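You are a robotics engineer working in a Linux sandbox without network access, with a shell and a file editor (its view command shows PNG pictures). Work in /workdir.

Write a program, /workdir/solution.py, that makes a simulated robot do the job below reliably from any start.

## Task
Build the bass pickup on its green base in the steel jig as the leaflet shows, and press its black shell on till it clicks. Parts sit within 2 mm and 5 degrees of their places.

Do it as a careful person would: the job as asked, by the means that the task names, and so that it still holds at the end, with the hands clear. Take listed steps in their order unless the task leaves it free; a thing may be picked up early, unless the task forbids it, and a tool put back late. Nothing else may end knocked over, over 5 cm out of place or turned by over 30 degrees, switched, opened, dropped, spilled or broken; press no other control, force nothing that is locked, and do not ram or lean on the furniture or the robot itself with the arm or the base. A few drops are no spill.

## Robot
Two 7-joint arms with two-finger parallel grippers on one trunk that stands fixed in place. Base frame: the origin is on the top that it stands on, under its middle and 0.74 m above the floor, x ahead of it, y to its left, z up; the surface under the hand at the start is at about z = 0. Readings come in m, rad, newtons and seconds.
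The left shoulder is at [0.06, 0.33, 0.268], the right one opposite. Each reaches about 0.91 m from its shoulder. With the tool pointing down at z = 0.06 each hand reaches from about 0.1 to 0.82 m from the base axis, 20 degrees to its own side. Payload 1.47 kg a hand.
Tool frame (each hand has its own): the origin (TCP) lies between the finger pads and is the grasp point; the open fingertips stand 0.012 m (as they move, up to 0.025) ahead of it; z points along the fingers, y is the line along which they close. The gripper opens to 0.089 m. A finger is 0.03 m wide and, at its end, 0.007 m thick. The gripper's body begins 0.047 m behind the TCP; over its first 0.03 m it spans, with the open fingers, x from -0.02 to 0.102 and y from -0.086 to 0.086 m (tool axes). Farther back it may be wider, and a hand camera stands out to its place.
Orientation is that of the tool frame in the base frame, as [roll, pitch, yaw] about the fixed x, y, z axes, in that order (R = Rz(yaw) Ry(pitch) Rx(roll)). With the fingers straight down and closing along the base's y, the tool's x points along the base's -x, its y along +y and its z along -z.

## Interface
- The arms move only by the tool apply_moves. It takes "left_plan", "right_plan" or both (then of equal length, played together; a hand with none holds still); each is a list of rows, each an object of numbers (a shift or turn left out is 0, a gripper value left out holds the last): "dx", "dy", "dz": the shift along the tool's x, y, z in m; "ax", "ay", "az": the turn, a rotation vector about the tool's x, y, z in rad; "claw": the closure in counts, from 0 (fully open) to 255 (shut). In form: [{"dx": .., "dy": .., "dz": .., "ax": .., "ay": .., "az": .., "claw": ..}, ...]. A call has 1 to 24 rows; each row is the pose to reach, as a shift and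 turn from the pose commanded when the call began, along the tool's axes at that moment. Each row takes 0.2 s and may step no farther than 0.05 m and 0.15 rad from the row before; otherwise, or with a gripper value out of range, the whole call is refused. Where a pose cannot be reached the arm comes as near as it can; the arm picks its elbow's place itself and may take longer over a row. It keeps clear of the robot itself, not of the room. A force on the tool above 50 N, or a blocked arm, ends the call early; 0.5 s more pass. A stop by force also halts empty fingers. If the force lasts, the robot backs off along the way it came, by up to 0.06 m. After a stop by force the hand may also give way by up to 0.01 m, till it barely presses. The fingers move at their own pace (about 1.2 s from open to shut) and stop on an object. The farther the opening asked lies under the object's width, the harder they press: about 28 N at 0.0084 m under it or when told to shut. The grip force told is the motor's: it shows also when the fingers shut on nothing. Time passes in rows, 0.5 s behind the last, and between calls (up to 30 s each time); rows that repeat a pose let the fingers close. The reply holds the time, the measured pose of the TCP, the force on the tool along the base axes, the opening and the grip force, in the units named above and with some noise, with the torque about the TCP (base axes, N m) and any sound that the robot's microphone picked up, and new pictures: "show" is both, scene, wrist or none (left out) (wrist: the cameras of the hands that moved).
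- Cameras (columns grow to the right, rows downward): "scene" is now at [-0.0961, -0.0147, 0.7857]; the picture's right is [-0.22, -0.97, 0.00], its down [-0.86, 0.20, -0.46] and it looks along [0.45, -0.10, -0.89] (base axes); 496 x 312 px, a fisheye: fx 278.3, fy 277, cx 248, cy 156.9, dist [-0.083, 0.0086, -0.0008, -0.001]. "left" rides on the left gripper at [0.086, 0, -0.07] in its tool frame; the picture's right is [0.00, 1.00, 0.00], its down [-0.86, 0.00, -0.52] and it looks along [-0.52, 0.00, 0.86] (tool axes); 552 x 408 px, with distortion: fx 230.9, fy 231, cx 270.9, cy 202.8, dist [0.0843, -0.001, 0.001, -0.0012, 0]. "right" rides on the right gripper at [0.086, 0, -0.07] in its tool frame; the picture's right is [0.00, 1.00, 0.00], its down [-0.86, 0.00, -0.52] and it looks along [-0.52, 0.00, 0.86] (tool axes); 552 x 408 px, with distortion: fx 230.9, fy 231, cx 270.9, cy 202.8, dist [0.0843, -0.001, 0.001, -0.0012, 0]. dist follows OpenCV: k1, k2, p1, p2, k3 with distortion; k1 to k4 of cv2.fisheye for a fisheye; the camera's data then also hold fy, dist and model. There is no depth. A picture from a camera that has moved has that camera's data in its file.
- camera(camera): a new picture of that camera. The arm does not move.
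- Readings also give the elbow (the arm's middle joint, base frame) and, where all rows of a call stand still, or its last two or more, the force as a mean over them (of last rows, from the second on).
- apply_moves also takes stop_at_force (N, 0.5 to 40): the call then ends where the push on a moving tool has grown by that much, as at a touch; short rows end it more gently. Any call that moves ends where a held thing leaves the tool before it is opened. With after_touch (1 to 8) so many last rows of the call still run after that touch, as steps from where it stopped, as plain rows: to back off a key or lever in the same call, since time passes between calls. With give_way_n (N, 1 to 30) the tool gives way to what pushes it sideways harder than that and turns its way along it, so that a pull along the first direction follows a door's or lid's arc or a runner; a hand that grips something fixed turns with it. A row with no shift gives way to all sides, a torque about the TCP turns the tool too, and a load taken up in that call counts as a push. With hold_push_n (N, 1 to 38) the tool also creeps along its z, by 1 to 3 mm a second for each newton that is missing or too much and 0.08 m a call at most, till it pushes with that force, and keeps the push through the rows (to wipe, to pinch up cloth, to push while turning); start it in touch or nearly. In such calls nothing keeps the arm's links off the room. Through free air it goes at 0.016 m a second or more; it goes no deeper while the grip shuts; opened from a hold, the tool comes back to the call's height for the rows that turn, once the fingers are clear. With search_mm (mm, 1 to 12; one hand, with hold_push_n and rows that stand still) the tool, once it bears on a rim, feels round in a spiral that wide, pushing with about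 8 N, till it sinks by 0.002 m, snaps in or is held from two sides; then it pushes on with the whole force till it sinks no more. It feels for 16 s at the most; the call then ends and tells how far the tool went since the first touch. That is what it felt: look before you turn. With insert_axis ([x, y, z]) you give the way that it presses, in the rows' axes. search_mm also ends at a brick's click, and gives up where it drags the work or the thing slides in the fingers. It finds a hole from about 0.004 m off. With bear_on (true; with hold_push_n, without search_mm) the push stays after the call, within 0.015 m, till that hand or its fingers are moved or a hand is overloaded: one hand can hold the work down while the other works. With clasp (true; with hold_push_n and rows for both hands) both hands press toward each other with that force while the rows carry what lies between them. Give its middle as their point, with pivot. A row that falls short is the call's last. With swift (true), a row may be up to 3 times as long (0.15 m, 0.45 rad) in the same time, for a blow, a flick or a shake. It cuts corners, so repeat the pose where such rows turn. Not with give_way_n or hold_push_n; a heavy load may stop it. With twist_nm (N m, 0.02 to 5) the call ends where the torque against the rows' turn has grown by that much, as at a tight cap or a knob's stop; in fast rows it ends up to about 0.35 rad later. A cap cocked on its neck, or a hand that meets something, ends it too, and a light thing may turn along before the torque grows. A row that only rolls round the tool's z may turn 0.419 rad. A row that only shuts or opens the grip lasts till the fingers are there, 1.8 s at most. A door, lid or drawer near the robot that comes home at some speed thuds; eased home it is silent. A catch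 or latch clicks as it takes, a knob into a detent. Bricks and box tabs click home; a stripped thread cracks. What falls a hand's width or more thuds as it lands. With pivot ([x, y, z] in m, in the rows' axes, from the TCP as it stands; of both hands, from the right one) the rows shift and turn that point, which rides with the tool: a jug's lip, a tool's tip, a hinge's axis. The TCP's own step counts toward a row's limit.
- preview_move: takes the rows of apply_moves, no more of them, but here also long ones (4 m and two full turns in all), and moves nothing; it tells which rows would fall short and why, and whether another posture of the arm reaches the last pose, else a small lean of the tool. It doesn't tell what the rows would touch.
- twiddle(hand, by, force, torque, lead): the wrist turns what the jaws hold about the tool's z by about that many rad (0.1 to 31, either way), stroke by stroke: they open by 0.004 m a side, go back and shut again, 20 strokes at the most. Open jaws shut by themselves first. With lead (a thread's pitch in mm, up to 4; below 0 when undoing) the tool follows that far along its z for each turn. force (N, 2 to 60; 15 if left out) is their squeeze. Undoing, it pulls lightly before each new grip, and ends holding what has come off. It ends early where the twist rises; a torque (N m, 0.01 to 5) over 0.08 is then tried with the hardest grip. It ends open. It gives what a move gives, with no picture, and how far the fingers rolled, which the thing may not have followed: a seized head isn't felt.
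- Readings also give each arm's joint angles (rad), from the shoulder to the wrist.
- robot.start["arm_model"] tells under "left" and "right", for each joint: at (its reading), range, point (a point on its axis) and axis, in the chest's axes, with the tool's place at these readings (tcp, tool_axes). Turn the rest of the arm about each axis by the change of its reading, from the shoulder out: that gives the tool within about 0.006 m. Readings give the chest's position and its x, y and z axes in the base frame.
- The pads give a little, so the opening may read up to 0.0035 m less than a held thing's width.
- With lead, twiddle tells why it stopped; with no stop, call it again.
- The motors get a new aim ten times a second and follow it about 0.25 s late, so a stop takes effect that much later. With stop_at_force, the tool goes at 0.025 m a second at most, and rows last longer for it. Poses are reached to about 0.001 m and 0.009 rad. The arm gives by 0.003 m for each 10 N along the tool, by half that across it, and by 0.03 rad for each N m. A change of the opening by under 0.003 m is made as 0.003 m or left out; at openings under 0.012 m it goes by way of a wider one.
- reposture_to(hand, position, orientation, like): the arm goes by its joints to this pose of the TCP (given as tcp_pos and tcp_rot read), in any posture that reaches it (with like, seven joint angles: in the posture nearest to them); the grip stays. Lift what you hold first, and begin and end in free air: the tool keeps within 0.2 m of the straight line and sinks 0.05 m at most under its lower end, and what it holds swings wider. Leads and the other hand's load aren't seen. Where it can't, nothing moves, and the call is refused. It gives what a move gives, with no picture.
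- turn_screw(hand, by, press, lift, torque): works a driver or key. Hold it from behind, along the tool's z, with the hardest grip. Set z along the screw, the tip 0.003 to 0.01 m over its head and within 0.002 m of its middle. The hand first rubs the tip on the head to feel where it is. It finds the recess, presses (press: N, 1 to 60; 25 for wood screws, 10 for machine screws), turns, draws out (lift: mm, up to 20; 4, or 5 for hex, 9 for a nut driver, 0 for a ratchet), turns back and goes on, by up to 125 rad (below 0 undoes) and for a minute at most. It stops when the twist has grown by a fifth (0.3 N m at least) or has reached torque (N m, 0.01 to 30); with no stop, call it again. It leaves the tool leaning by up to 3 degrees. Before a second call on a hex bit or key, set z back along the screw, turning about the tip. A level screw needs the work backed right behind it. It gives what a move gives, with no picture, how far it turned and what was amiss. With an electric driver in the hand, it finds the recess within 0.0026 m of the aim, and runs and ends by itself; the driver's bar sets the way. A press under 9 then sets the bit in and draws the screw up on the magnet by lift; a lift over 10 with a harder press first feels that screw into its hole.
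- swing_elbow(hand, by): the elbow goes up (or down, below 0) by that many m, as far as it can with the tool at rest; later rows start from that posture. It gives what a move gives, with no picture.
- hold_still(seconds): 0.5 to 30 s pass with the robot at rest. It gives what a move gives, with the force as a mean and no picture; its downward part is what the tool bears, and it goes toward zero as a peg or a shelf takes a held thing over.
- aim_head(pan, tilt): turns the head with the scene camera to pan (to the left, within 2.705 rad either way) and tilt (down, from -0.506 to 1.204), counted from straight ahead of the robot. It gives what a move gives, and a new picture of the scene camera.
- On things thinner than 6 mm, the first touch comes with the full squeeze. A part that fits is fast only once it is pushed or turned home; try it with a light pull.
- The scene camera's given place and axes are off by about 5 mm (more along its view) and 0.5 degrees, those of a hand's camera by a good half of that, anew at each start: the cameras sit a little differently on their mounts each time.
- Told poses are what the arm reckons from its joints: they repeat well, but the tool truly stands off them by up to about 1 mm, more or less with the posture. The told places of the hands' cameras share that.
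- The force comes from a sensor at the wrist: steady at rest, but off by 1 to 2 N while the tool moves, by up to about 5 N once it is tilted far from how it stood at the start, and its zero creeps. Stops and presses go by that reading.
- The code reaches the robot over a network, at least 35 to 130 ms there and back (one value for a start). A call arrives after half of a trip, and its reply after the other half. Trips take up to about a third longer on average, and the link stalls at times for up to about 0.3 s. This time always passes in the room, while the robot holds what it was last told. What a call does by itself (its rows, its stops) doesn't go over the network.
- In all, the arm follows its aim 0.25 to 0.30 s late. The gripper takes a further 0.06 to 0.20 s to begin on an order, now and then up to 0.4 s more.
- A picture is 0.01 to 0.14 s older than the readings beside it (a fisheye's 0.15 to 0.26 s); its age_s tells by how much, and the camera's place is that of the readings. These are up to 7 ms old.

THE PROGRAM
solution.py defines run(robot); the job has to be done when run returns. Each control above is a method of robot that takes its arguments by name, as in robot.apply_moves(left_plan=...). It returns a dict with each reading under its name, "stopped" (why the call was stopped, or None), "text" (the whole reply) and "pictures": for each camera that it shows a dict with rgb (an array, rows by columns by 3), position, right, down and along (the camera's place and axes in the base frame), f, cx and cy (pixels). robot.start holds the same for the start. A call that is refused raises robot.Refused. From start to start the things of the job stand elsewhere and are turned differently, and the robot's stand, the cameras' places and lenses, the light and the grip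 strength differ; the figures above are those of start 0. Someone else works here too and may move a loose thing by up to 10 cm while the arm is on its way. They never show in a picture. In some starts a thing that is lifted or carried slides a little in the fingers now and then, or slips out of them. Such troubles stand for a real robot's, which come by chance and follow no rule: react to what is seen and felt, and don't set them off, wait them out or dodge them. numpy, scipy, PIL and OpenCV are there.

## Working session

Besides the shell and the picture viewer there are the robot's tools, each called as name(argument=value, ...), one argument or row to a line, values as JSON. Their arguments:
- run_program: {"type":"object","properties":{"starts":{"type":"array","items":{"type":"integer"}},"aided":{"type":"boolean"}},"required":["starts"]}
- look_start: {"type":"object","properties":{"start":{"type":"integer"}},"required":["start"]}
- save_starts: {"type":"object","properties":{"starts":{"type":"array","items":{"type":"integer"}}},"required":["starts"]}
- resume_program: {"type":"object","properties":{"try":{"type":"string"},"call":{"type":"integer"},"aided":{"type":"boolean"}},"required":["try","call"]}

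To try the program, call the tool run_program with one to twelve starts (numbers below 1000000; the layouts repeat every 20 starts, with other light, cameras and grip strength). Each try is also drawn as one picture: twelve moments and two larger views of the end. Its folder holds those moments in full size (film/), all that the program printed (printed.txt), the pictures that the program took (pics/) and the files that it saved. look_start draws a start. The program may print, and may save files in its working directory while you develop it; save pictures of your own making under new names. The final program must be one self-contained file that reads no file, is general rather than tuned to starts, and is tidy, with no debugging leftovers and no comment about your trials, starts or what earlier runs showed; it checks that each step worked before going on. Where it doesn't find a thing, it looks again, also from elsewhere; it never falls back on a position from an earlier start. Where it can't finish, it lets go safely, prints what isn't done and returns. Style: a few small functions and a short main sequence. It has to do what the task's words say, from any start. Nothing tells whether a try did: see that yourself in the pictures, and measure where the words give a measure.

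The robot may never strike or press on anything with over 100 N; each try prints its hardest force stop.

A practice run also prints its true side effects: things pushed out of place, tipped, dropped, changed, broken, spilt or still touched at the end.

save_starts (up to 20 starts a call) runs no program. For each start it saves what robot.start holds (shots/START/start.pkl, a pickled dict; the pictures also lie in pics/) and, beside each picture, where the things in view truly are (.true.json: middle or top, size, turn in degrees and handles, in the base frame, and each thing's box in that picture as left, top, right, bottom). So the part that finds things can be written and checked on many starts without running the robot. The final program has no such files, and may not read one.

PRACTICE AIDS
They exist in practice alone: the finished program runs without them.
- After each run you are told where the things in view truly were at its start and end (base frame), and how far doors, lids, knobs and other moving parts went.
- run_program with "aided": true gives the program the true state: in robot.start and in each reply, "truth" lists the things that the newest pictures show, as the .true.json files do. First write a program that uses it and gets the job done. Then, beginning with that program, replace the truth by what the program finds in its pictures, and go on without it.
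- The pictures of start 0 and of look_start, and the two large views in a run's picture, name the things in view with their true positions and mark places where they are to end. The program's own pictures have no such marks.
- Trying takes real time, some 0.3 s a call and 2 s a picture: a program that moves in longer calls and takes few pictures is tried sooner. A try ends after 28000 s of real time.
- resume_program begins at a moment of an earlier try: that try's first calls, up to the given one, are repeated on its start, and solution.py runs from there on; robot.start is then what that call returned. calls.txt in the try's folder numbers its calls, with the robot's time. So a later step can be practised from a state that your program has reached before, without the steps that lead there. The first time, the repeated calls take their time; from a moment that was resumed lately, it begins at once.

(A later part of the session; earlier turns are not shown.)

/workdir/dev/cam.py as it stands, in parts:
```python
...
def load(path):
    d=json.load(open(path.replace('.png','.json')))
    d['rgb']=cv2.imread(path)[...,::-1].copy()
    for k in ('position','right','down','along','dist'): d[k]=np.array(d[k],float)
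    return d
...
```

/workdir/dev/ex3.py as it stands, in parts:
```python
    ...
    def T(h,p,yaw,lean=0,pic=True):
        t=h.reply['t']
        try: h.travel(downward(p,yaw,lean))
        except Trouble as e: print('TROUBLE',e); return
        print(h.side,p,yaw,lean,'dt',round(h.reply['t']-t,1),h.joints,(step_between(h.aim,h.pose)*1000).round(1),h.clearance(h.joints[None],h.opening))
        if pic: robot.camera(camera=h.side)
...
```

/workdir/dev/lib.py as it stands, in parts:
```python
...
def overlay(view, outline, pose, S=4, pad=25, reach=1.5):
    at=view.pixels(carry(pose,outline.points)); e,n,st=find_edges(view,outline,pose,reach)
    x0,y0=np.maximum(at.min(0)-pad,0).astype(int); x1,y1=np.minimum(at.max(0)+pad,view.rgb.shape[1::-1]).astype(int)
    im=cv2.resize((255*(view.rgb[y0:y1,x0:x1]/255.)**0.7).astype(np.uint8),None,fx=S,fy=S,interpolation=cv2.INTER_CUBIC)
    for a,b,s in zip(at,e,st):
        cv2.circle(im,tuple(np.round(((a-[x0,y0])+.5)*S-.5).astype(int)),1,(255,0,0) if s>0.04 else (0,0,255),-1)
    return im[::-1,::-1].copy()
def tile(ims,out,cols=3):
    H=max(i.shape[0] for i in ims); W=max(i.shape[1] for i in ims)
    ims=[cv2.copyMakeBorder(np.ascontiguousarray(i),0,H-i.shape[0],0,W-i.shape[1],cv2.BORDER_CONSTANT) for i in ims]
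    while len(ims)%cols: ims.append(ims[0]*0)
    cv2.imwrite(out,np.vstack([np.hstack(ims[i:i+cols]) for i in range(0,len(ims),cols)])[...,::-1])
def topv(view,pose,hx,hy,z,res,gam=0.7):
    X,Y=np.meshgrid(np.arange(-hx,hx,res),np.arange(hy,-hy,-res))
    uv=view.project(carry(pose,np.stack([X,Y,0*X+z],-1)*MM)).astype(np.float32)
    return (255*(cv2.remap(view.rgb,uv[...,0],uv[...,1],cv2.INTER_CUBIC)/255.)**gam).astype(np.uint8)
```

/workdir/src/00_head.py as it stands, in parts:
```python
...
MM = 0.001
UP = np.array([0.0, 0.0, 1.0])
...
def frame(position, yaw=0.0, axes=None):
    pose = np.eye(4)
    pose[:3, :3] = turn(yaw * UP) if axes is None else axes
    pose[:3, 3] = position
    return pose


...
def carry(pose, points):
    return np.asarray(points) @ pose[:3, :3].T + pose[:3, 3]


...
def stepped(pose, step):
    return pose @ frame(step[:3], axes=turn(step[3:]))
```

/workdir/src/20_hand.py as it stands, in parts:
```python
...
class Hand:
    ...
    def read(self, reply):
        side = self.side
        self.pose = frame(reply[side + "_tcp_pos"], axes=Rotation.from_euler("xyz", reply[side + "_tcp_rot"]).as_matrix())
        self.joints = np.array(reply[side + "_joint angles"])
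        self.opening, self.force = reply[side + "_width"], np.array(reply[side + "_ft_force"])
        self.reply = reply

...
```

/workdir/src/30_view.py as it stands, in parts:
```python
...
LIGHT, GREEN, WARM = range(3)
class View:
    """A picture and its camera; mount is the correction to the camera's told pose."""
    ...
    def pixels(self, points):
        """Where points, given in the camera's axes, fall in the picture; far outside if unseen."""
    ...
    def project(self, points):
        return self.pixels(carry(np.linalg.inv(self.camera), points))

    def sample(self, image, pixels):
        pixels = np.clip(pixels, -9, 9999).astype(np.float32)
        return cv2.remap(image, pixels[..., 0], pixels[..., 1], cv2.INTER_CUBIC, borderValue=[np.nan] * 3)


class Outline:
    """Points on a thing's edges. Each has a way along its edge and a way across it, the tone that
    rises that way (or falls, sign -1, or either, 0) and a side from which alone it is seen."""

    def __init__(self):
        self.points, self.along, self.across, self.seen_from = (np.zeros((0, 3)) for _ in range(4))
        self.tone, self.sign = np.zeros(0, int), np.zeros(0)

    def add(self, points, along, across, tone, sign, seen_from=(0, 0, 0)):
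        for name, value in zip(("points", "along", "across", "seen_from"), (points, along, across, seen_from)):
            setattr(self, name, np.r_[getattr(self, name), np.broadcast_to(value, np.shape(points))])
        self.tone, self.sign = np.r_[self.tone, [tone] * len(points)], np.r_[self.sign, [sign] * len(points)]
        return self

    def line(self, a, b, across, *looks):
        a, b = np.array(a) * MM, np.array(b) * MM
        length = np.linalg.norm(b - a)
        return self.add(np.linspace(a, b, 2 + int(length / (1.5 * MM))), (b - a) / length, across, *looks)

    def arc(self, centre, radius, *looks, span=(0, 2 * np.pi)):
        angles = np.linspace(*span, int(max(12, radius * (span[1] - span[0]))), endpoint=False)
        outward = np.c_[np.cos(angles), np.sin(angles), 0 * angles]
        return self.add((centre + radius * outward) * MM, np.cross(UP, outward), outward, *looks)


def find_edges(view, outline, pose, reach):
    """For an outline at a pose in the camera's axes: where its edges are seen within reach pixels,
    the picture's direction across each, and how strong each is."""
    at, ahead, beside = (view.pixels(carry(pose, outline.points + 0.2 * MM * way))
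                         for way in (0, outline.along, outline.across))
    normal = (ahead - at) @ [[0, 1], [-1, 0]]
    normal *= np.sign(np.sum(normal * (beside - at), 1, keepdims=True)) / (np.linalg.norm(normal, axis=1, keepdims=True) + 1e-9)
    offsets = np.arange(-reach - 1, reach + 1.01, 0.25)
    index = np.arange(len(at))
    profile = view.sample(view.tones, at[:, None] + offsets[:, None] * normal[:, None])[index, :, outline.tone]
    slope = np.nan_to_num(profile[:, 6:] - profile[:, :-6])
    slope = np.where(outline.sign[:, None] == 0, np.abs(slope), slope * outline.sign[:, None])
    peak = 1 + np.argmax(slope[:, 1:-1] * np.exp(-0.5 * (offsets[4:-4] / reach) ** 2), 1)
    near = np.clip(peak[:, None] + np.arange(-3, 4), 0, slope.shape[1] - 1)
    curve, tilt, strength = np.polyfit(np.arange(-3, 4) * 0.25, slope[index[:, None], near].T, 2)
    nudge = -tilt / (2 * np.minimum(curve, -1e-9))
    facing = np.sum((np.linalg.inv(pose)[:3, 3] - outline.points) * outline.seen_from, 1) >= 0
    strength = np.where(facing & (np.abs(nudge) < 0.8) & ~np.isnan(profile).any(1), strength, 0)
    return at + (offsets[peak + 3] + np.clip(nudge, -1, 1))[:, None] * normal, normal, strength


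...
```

View /workdir/tmp/a.png

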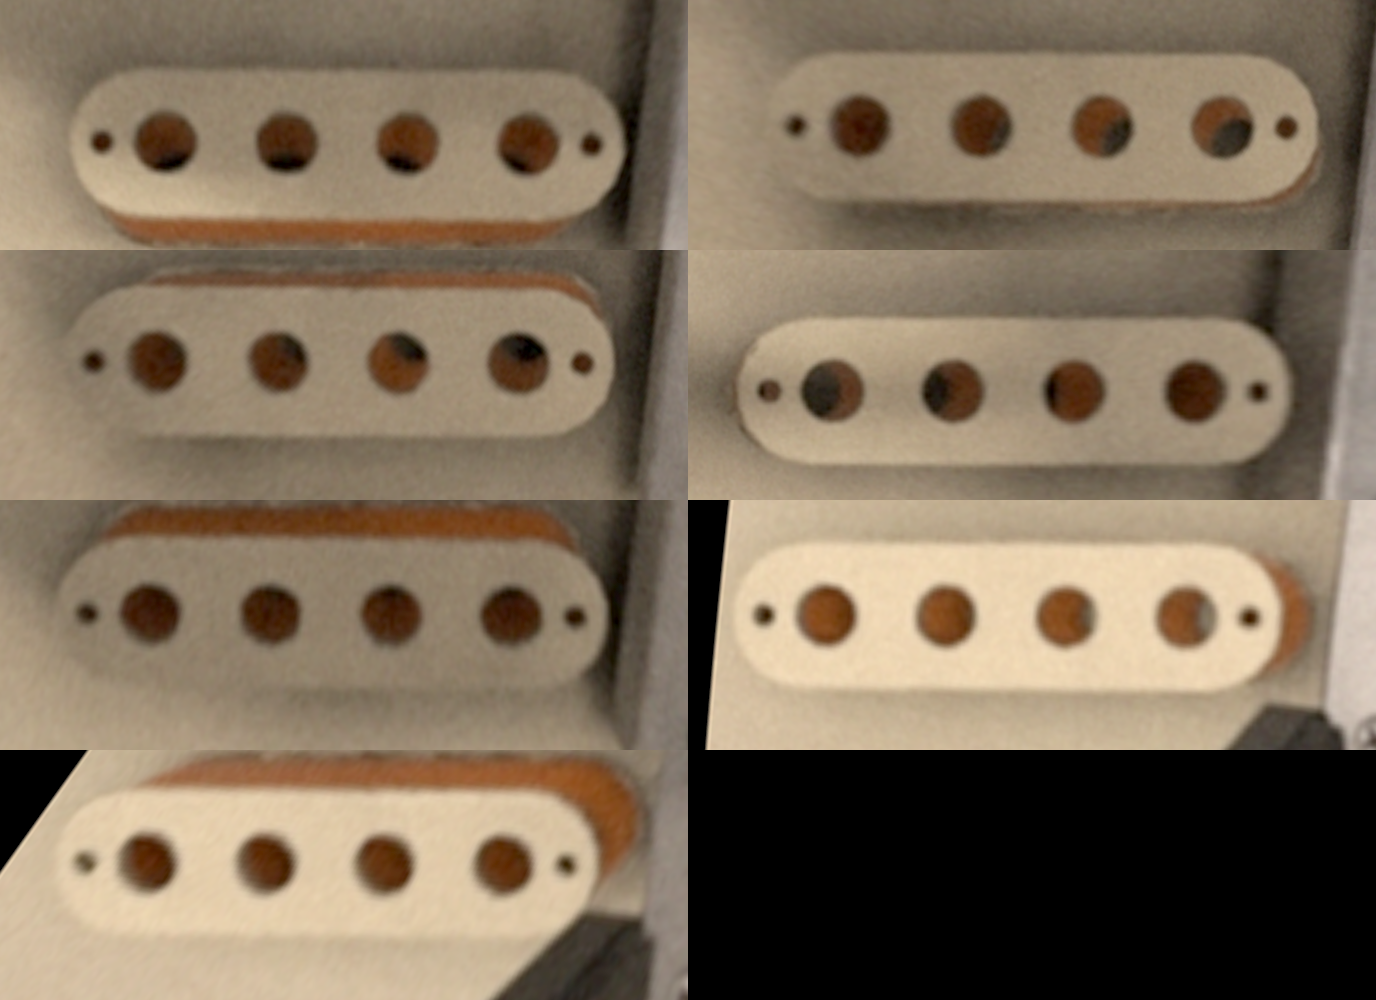

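```bash
cd /workdir/dev; cat > geofit.py <<'EOF'
from lib import *
from scipy.optimize import least_squares
def geofit(items, x0, sig, reaches=(7,4,2,1.5,1.5)):
    """items(x) -> list of (view, outline, world pose); x includes mount keys m0..m5 (mm, mrad)."""
    keys=list(x0); x=np.array([x0[k] for k in keys],float); X0=x.copy(); S=np.array([sig.get(k,3.) for k in keys])
    def get(x):
        d=dict(zip(keys,x)); m=np.array([d['m%d'%i] for i in range(6)])*1e-3
        return [(v,o,np.linalg.inv(stepped(v.told,m))@P) for v,o,P in items(d)]
    for reach in reaches:
        F=[find_edges(v,o,P,reach) for v,o,P in get(x)]
        def res(x):
            return np.concatenate([np.sum((v.pixels(carry(P,o.points))-f[0])*f[1],1)*np.clip(f[2]/0.08-0.3,0,1) for (v,o,P),f in zip(get(x),F)]+[(x-X0)/S*0.5])
        r=least_squares(res,x,loss='cauchy',f_scale=reach/4,diff_step=None,x_scale=1.0); x=r.x
    sd=np.sqrt(np.diag(np.linalg.inv(r.jac.T@r.jac)))*0.3
    print({k:(round(a,2),round(b,2)) for k,a,b in zip(keys,x.tolist(),sd.tolist())}, 'med',np.median(np.abs(r.fun[r.fun!=0])))
    return dict(zip(keys,x)),get(x)
def L(a,b,n):
    a,b=np.array(a,float)*MM,np.array(b,float)*MM
    return np.linspace(a,b,n),(b-a)/np.linalg.norm(b-a)
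def circ(o,c,r,*looks,n=24):
    a=np.linspace(0,2*np.pi,n,endpoint=False); out=np.c_[np.cos(a),np.sin(a),0*a]
    o.add((np.array(c)+r*out)*MM,np.cross(UP,out),out,*looks)
M0={'m%d'%i:0 for i in range(6)}; MS={'m0':3,'m1':3,'m2':3,'m3':6,'m4':6,'m5':6}
EOF
cat > geo2.py <<'EOF'
from geofit import *
fs=['005_start0/pics/%03d_left.png'%i for i in (121,124,127,129)]+['003_start0/pics/%03d_left.png'%i for i in (29,17,15)]
V=[View(load('/workdir/runs/'+f)) for f in fs]
def items(d):
    o=Outline()
    for i in (-1.5,-.5,.5,1.5): circ(o,[i*d['pitch'],0,d['z']],d['r'],LIGHT,1)
    for s in (-1,1): circ(o,[s*d['pin'],0,d['z']],d['rp'],LIGHT,1,n=12)
    return [(v,o,frame([d['x']*MM,d['y']*MM,0],np.radians(d['yaw']))) for v in V]
d,G=geofit(items,dict(M0,x=263,y=-85,yaw=97,pitch=19,r=5,pin=38.5,rp=1.8,z=12),dict(MS,z=0.01))
m=np.array([d['m%d'%i] for i in range(6)])*1e-3
np.save('/workdir/tmp/m0.npy',m)
V=[View(load('/workdir/runs/005_start0/pics/%03d_left.png'%i),m) for i in (9,18,27,36)]+[View(load('/workdir/runs/003_start0/pics/017_left.png'),m),View(load('/workdir/runs/004_start0/pics/067_left.png'),m)]
P0=frame([0.241,0.04,0],np.radians(-90))
ims=[topv(v,P0,78,50,15,0.17) for v in V]
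for im in ims:
    for x in range(-70,71,10): cv2.line(im,(int((x+78)/.17),0),(int((x+78)/.17),8+8*(x==0)),(255,0,0),1)
    for y in range(-40,41,10): cv2.line(im,(0,int((50-y)/.17)),(8+8*(y==0),int((50-y)/.17)),(255,0,0),1)
tile(ims,'/workdir/tmp/a.png',2)
EOF
python3 geo2.py
```

```text
{'m0': (2.34, 0.06), 'm1': (0.73, 0.18), 'm2': (3.41, 0.1), 'm3': (-8.88, 1.5), 'm4': (-5.67, 0.47), 'm5': (0.99, 0.5), 'x': (263.79, 0.01), 'y': (-85.87, 0.01), 'yaw': (96.64, 0.04), 'pitch': (19.0, 0.02), 'r': (4.84, 0.01), 'pin': (38.46, 0.03), 'rp': (1.66, 0.02), 'z': (12.0, 0.01)} med 0.14838229009712856
```

View /workdir/tmp/a.png

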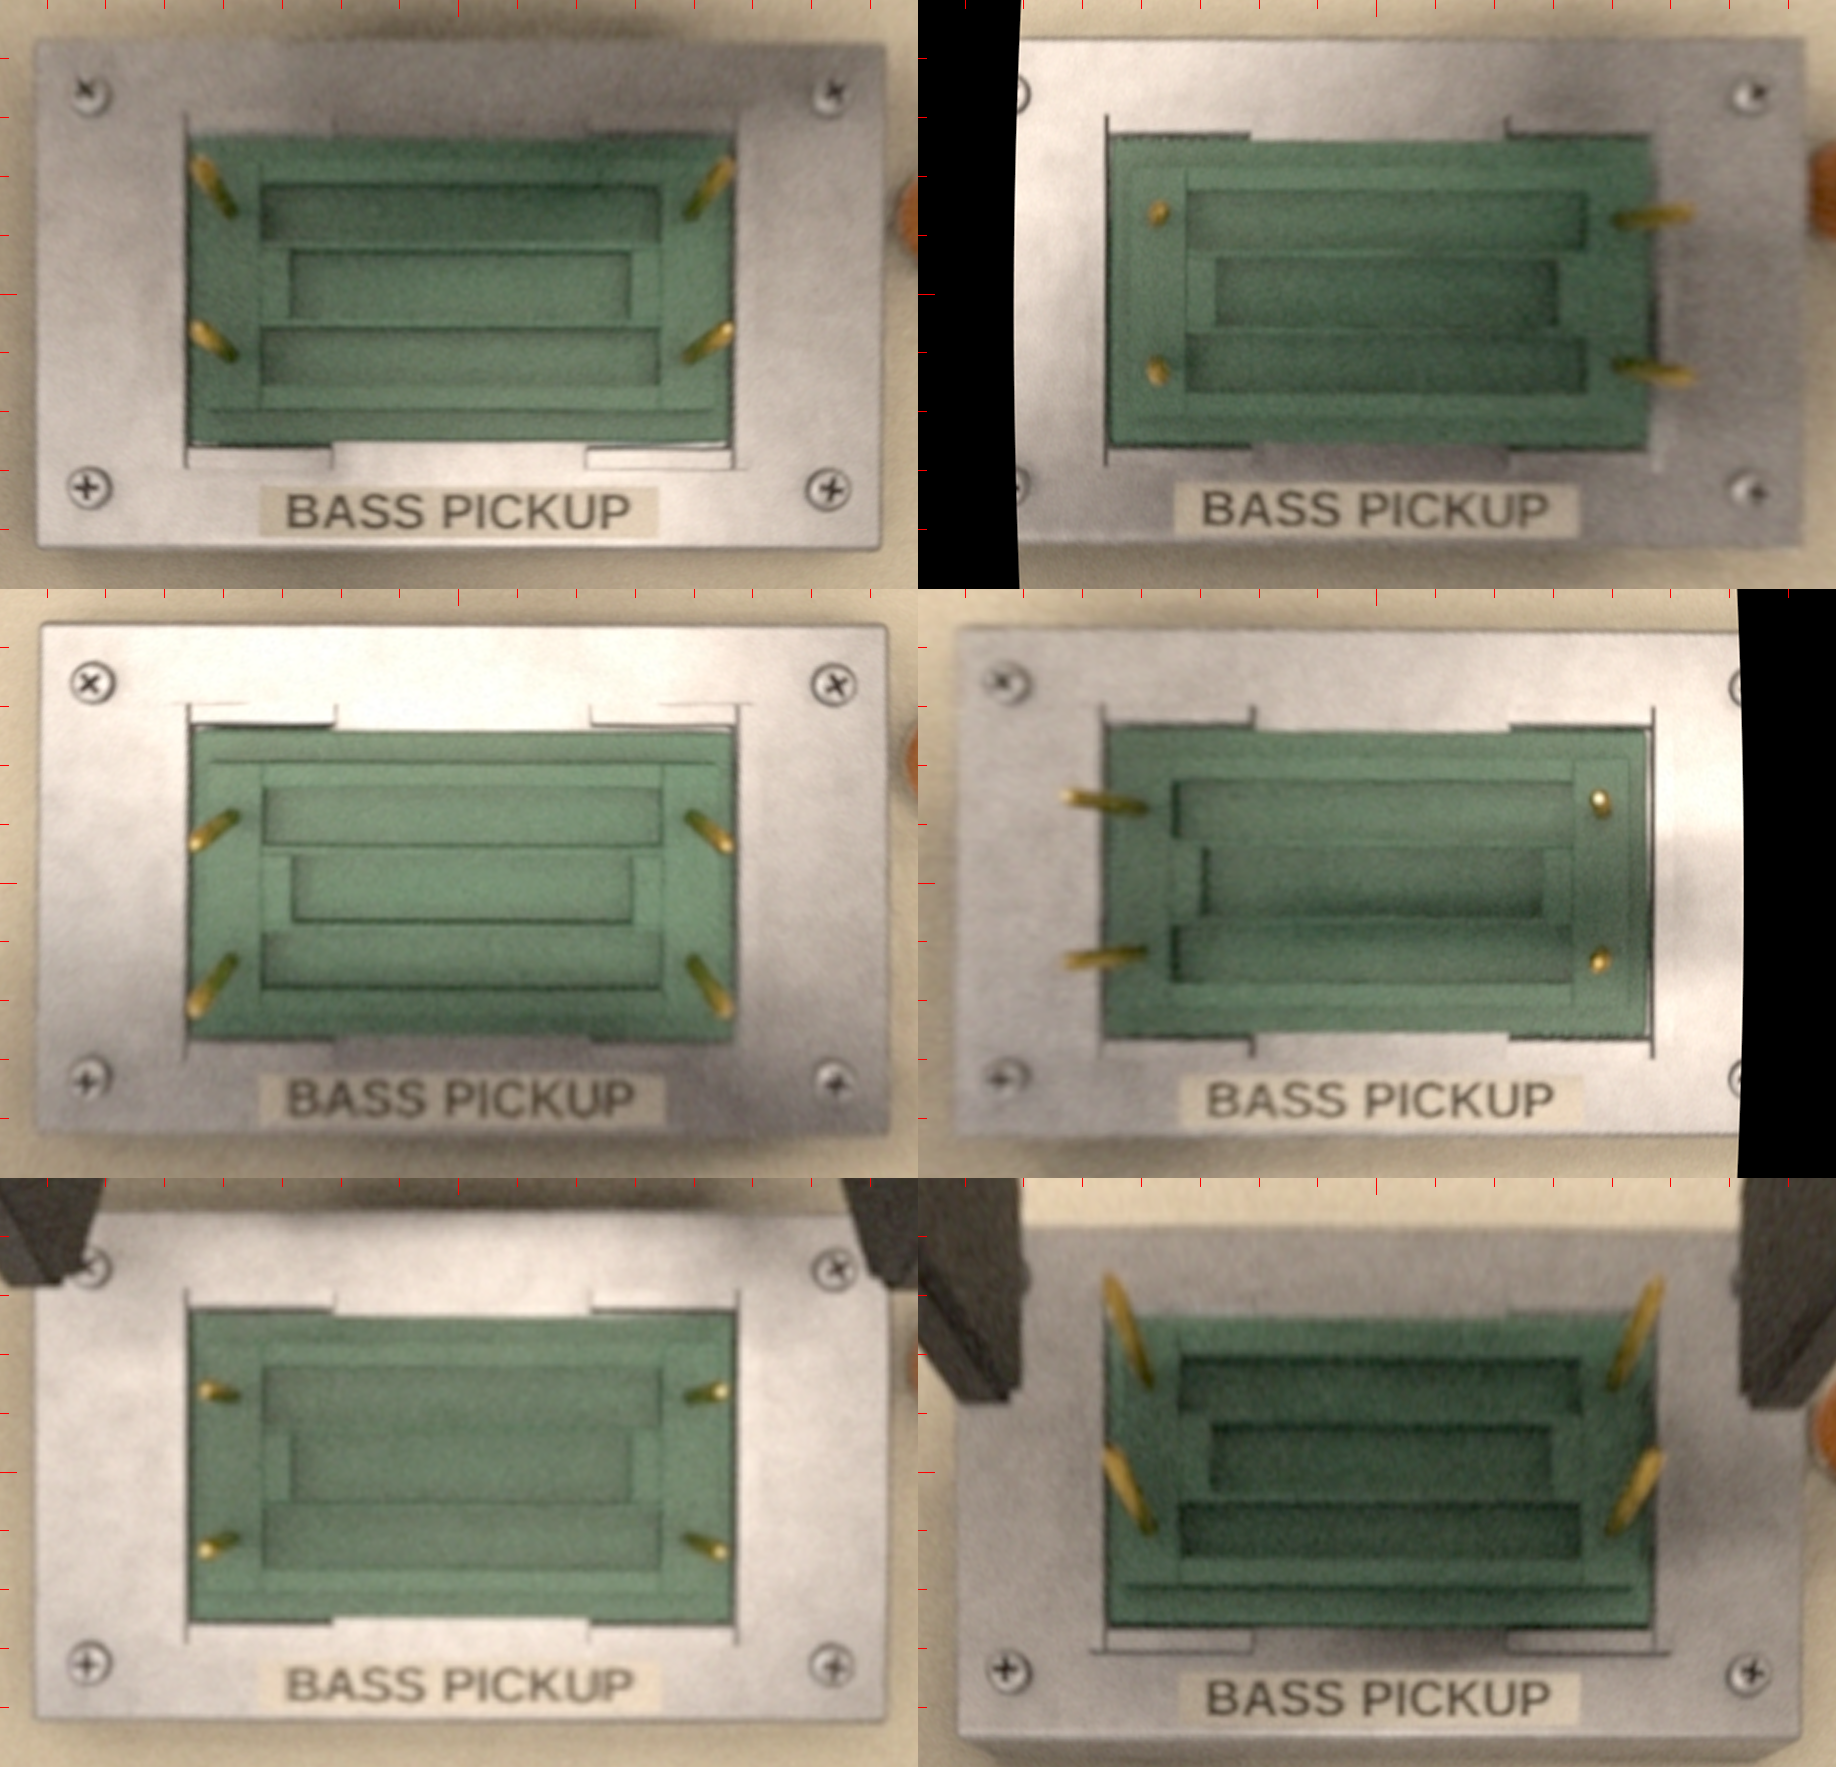

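```bash
cd /workdir; python3 - <<'EOF'
s=open('src/30_view.py').read()
a=s.index('class Outline'); b=s.index('def find_edges')
s=s[:a]+'''class Outline:
    """Points on a thing's edges, each with the ways along and across its edge, and the tone
    that rises across it (sign 1), falls (-1) or does either (0). Sizes are given in mm."""

    def __init__(self):
        self.points, self.along, self.across = (np.zeros((0, 3)) for _ in range(3))
        self.tone, self.sign = np.zeros(0, int), np.zeros(0)

    def add(self, points, along, across, tone, sign):
        for name, value in (("points", points * MM), ("along", along), ("across", across)):
            setattr(self, name, np.r_[getattr(self, name), np.broadcast_to(value, points.shape)])
        self.tone, self.sign = np.r_[self.tone, [tone] * len(points)], np.r_[self.sign, [sign] * len(points)]

    def line(self, a, b, across, tone, sign, count=20):
        self.add(np.linspace(a, b, count), np.subtract(b, a) / np.linalg.norm(np.subtract(b, a)), across, tone, sign)

    def ring(self, centre, radius, tone, sign, count=24):
        angles = np.linspace(0, 2 * np.pi, count, endpoint=False)
        outward = np.c_[np.cos(angles), np.sin(angles), 0 * angles]
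        self.add(centre + radius * outward, np.cross(UP, outward), outward, tone, sign)


'''+s[b:]
s=s.replace("""    facing = np.sum((np.linalg.inv(pose)[:3, 3] - outline.points) * outline.seen_from, 1) >= 0
    strength = np.where(facing & (np.abs(nudge) < 0.8)""","""    strength = np.where((np.abs(nudge) < 0.8)""")
open('src/30_view.py','w').write(s)
EOF
cd dev; cat > geo3.py <<'EOF'
from geofit import *
fs=['005_start0/pics/%03d_left.png'%i for i in (121,124,127,129)]+['003_start0/pics/%03d_left.png'%i for i in (29,17)]
VC=[View(load('/workdir/runs/'+f)) for f in fs]
fs=['005_start0/pics/%03d_left.png'%i for i in (7,9,11,13,16,18,20,22,25,27,29,31,34,36)]+['003_start0/pics/017_left.png','004_start0/pics/067_left.png','004_start0/pics/079_left.png']
VJ=[View(load('/workdir/runs/'+f)) for f in fs]
P0=frame([0.241,0.04,0],np.radians(-90))
def sides(hx,hy,c=(0,0),trim=2):
    for n,t,a,b in (([1,0,0],[0,1,0],hx,hy),([-1,0,0],[0,1,0],hx,hy),([0,1,0],[1,0,0],hy,hx),([0,-1,0],[1,0,0],hy,hx)):
        n,t=np.array(n,float),np.array(t,float); m=np.array([*c,0])+n*a
        yield m-t*(b-trim),m+t*(b-trim),n
def jig(d,eye,use='bplnk'):
    o=Outline()
    if 'b' in use:
      for a,b,n in sides(d['bx'],d['by']): o.line(a+UP*d['bz'],b+UP*d['bz'],n,GREEN,-1,30)
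    if 'p' in use:
      for k,(a,b,n) in enumerate(sides(d['px'],d['py'],(d['pcx'],d['pcy']))):
        if (eye-P_(k))@n<0: o.line(a+UP*d['pz'],b+UP*d['pz'],n,WARM,1,30)
    if 'l' in use:
      for k,(a,b,n) in enumerate(sides(d['lx'],d['ly'],(d['pcx'],d['lc']),1.5)): o.line(a+UP*d['lz'],b+UP*d['lz'],n,WARM,-1,4 if k<2 else 20)
    if 'n' in use:
      for sx in (-1,1):
        for sy in (-1,1):
            c=np.array([sx*d['nx'],sy*d['ny'],0]); s=np.cross(UP,eye-np.array([sx*38.5,sy*12,0])); s/=np.linalg.norm(s)
            for k in (-1,1): o.line(c+k*s*d['nr']+UP*21,c+k*s*d['nr']+UP*29,k*s,WARM,-1,8)
    if 'k' in use:
      for k,(hx,hy,cy) in enumerate(((d['kx'],d['ky'],d['kc']),(d['kx'],d['ky'],-d['kc']),(d['fx'],d['fy'],0))):
        for j,(a,b,n) in enumerate(sides(hx,hy,(0,cy))):
            if (eye-np.array([[34,0,0],[-34,0,0],[0,17,0],[0,-17,0]][j]))@n<-40: o.line(a+UP*d['kz'],b+UP*d['kz'],n,LIGHT,1,4 if j<2 else 16)
    return o
def P_(k): return np.array([[72,0,0],[-72,0,0],[0,43,0],[0,-43,0]][k])
def items(d):
    o=Outline()
    for i in (-1.5,-.5,.5,1.5): circ(o,[i*19,0,12],d['r'],LIGHT,1)
    for s in (-1,1): circ(o,[s*38.5,0,12],d['rp'],LIGHT,1,n=12)
    out=[(v,o,frame([d['x']*MM,d['y']*MM,d['cz']*MM],np.radians(d['yaw']))) for v in VC]
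    for v in VJ:
        out.append((v,jig(d,carry(np.linalg.inv(P0),v.told[:3,3])/MM),frame([d['jx']*MM,d['jy']*MM,0],np.radians(d['jyaw']))))
    return out
if __name__=='__main__':
    m=np.load('/workdir/tmp/m0.npy')*1e3
    d,G=geofit(items,dict({'m%d'%i:m[i] for i in range(6)},x=263.8,y=-85.9,yaw=96.6,cz=0,r=4.84,rp=1.66,jx=241.3,jy=39.8,jyaw=-90,bx=46,by=26,bz=14,px=72,py=43,pz=12,pcx=0,pcy=0,lx=34,ly=4.3,lc=-37,lz=12,nx=38.5,ny=12,nr=1.5,kx=34,ky=5,kc=12,fx=29,fy=6,kz=16.5),dict(MS,cz=0.01),reaches=(4,2,1.5,1.5))
    pickle.dump(d,open('/workdir/tmp/jig.pkl','wb'))
    tile([overlay(*G[i],S=3,pad=8) for i in (6,7,10,11,15,19)],'/workdir/tmp/a.png',3)
EOF
time python3 geo3.py
```

```text
{'m0': (1.93, 0.05), 'm1': (1.69, 0.06), 'm2': (3.06, 0.07), 'm3': (1.24, 0.38), 'm4': (-3.27, 0.35), 'm5': (-2.98, 0.31), 'x': (264.9, 0.03), 'y': (-83.76, 0.04), 'yaw': (96.6, 1.8), 'cz': (-0.0, 0.01), 'r': (4.51, 1.86), 'rp': (1.57, 1.8), 'jx': (241.3, 0.01), 'jy': (39.65, 0.01), 'jyaw': (-89.9, 0.02), 'bx': (46.73, 0.02), 'by': (26.15, 0.02), 'bz': (13.73, 0.05), 'px': (74.46, 0.04), 'py': (44.41, 0.03), 'pz': (11.21, 0.07), 'pcx': (-0.08, 0.02), 'pcy': (-0.14, 0.02), 'lx': (35.34, 0.09), 'ly': (3.02, 0.03), 'lc': (-37.8, 0.04), 'lz': (12.15, 0.09), 'nx': (38.67, 0.02), 'ny': (12.08, 0.02), 'nr': (1.37, 0.01), 'kx': (34.03, 0.06), 'ky': (5.32, 0.04), 'kc': (12.06, 0.02), 'fx': (28.99, 0.07), 'fy': (6.22, 0.05), 'kz': (16.71, 0.1)} med 0.23122347963998385
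real	0m39.603s
user	0m44.045s
sys	0m0.120s
```

View /workdir/tmp/a.png

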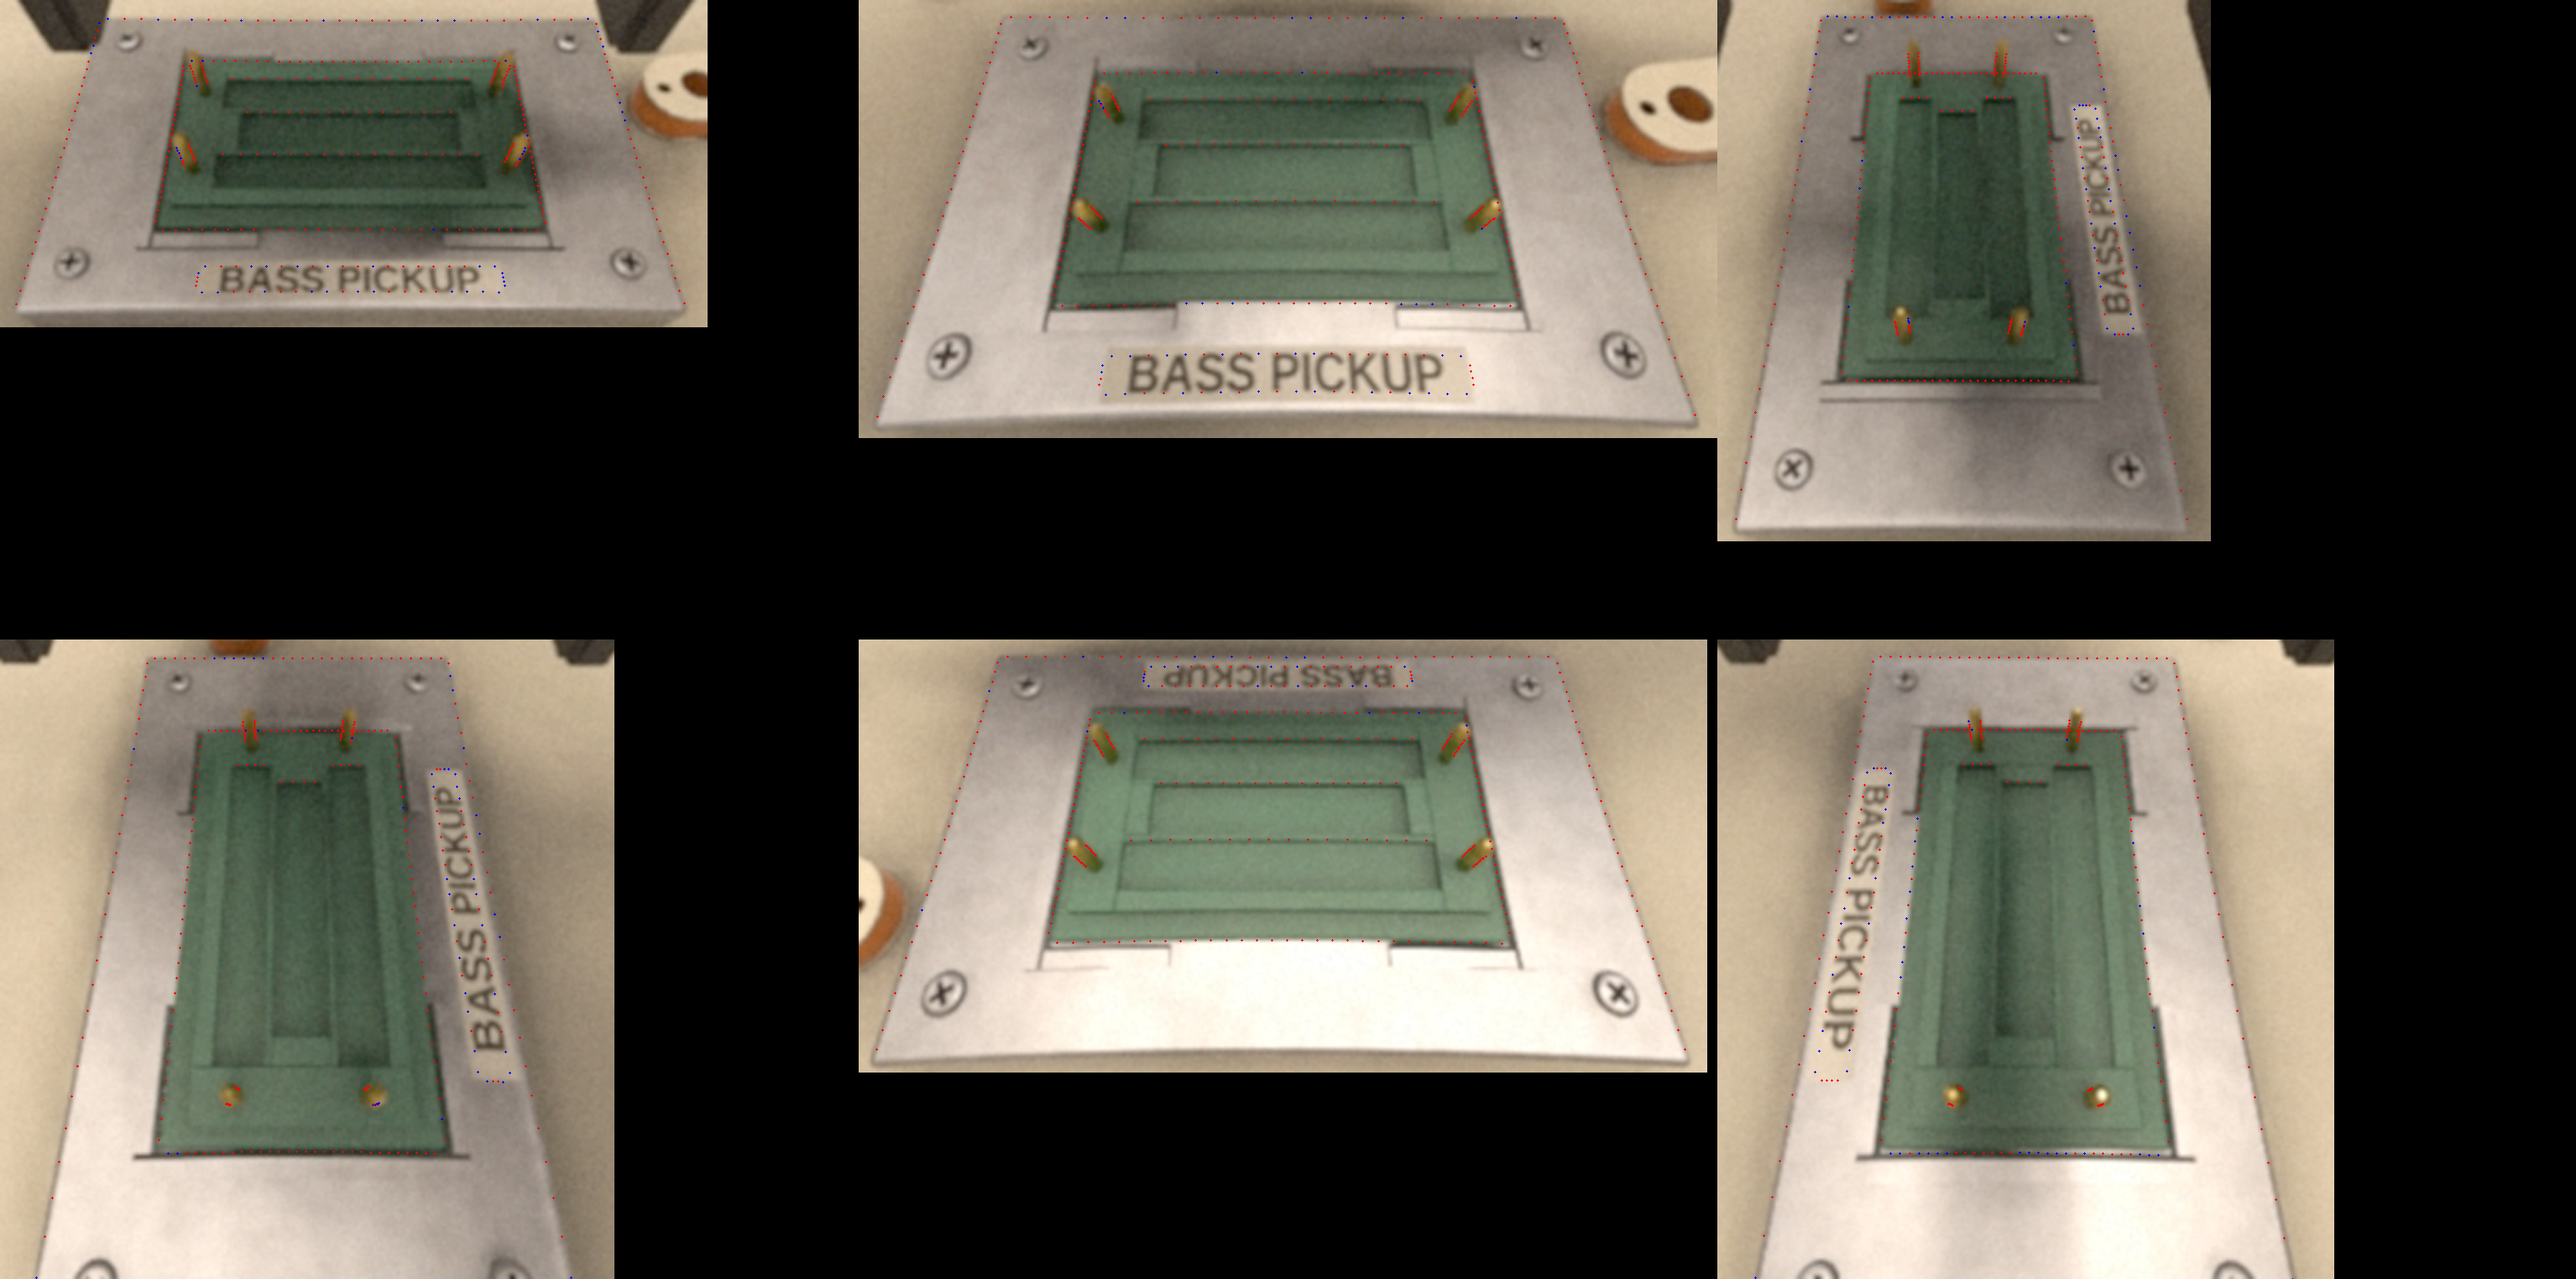

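```bash
cd /workdir; sed -i 's/o.add((np.array(c)+r\*out)\*MM,/o.add(np.array(c)+r*out,/' dev/geofit.py; cd dev; python3 geo3.py; python3 - <<'EOF'
from lib import *
ims=[]
for s in (0,2,3,6,9,11,12,17):
    v=View(pickle.load(open(f'/workdir/shots/{s}/start.pkl','rb'))['pictures']['scene'])
    X,Y=np.meshgrid(np.arange(0.75,0,-.003),np.arange(0.6,-0.75,-.003),indexing='ij')
    t=v.sample(v.tones,v.project(np.stack([X,Y,0*X],-1)))
    t=np.nan_to_num(t)
    w=np.clip((t[...,2]-np.median(t[100:200,150:350,2]))*600+160,0,255).astype(np.uint8)
    l=np.clip(t[...,0]*128,0,255).astype(np.uint8)
    ims+= [np.dstack([l]*3),np.dstack([w]*3)]
tile(ims,'/workdir/tmp/a.png',4)
EOF
```

```text
{'m0': (2.12, 0.04), 'm1': (2.01, 0.04), 'm2': (2.94, 0.04), 'm3': (2.05, 0.33), 'm4': (-4.4, 0.23), 'm5': (-2.74, 0.21), 'x': (263.79, 0.01), 'y': (-85.87, 0.01), 'yaw': (96.85, 0.03), 'cz': (-0.0, 0.01), 'r': (4.86, 0.01), 'rp': (1.67, 0.02), 'jx': (241.31, 0.01), 'jy': (39.64, 0.01), 'jyaw': (-89.93, 0.02), 'bx': (46.67, 0.02), 'by': (26.15, 0.02), 'bz': (14.1, 0.03), 'px': (74.36, 0.04), 'py': (44.33, 0.03), 'pz': (11.61, 0.06), 'pcx': (-0.07, 0.02), 'pcy': (-0.14, 0.02), 'lx': (35.26, 0.09), 'ly': (3.01, 0.03), 'lc': (-37.74, 0.03), 'lz': (12.54, 0.08), 'nx': (38.59, 0.02), 'ny': (12.04, 0.01), 'nr': (1.36, 0.01), 'kx': (34.12, 0.06), 'ky': (5.42, 0.04), 'kc': (12.06, 0.02), 'fx': (29.08, 0.07), 'fy': (6.33, 0.04), 'kz': (16.9, 0.08)} med 0.22021332549960695
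```

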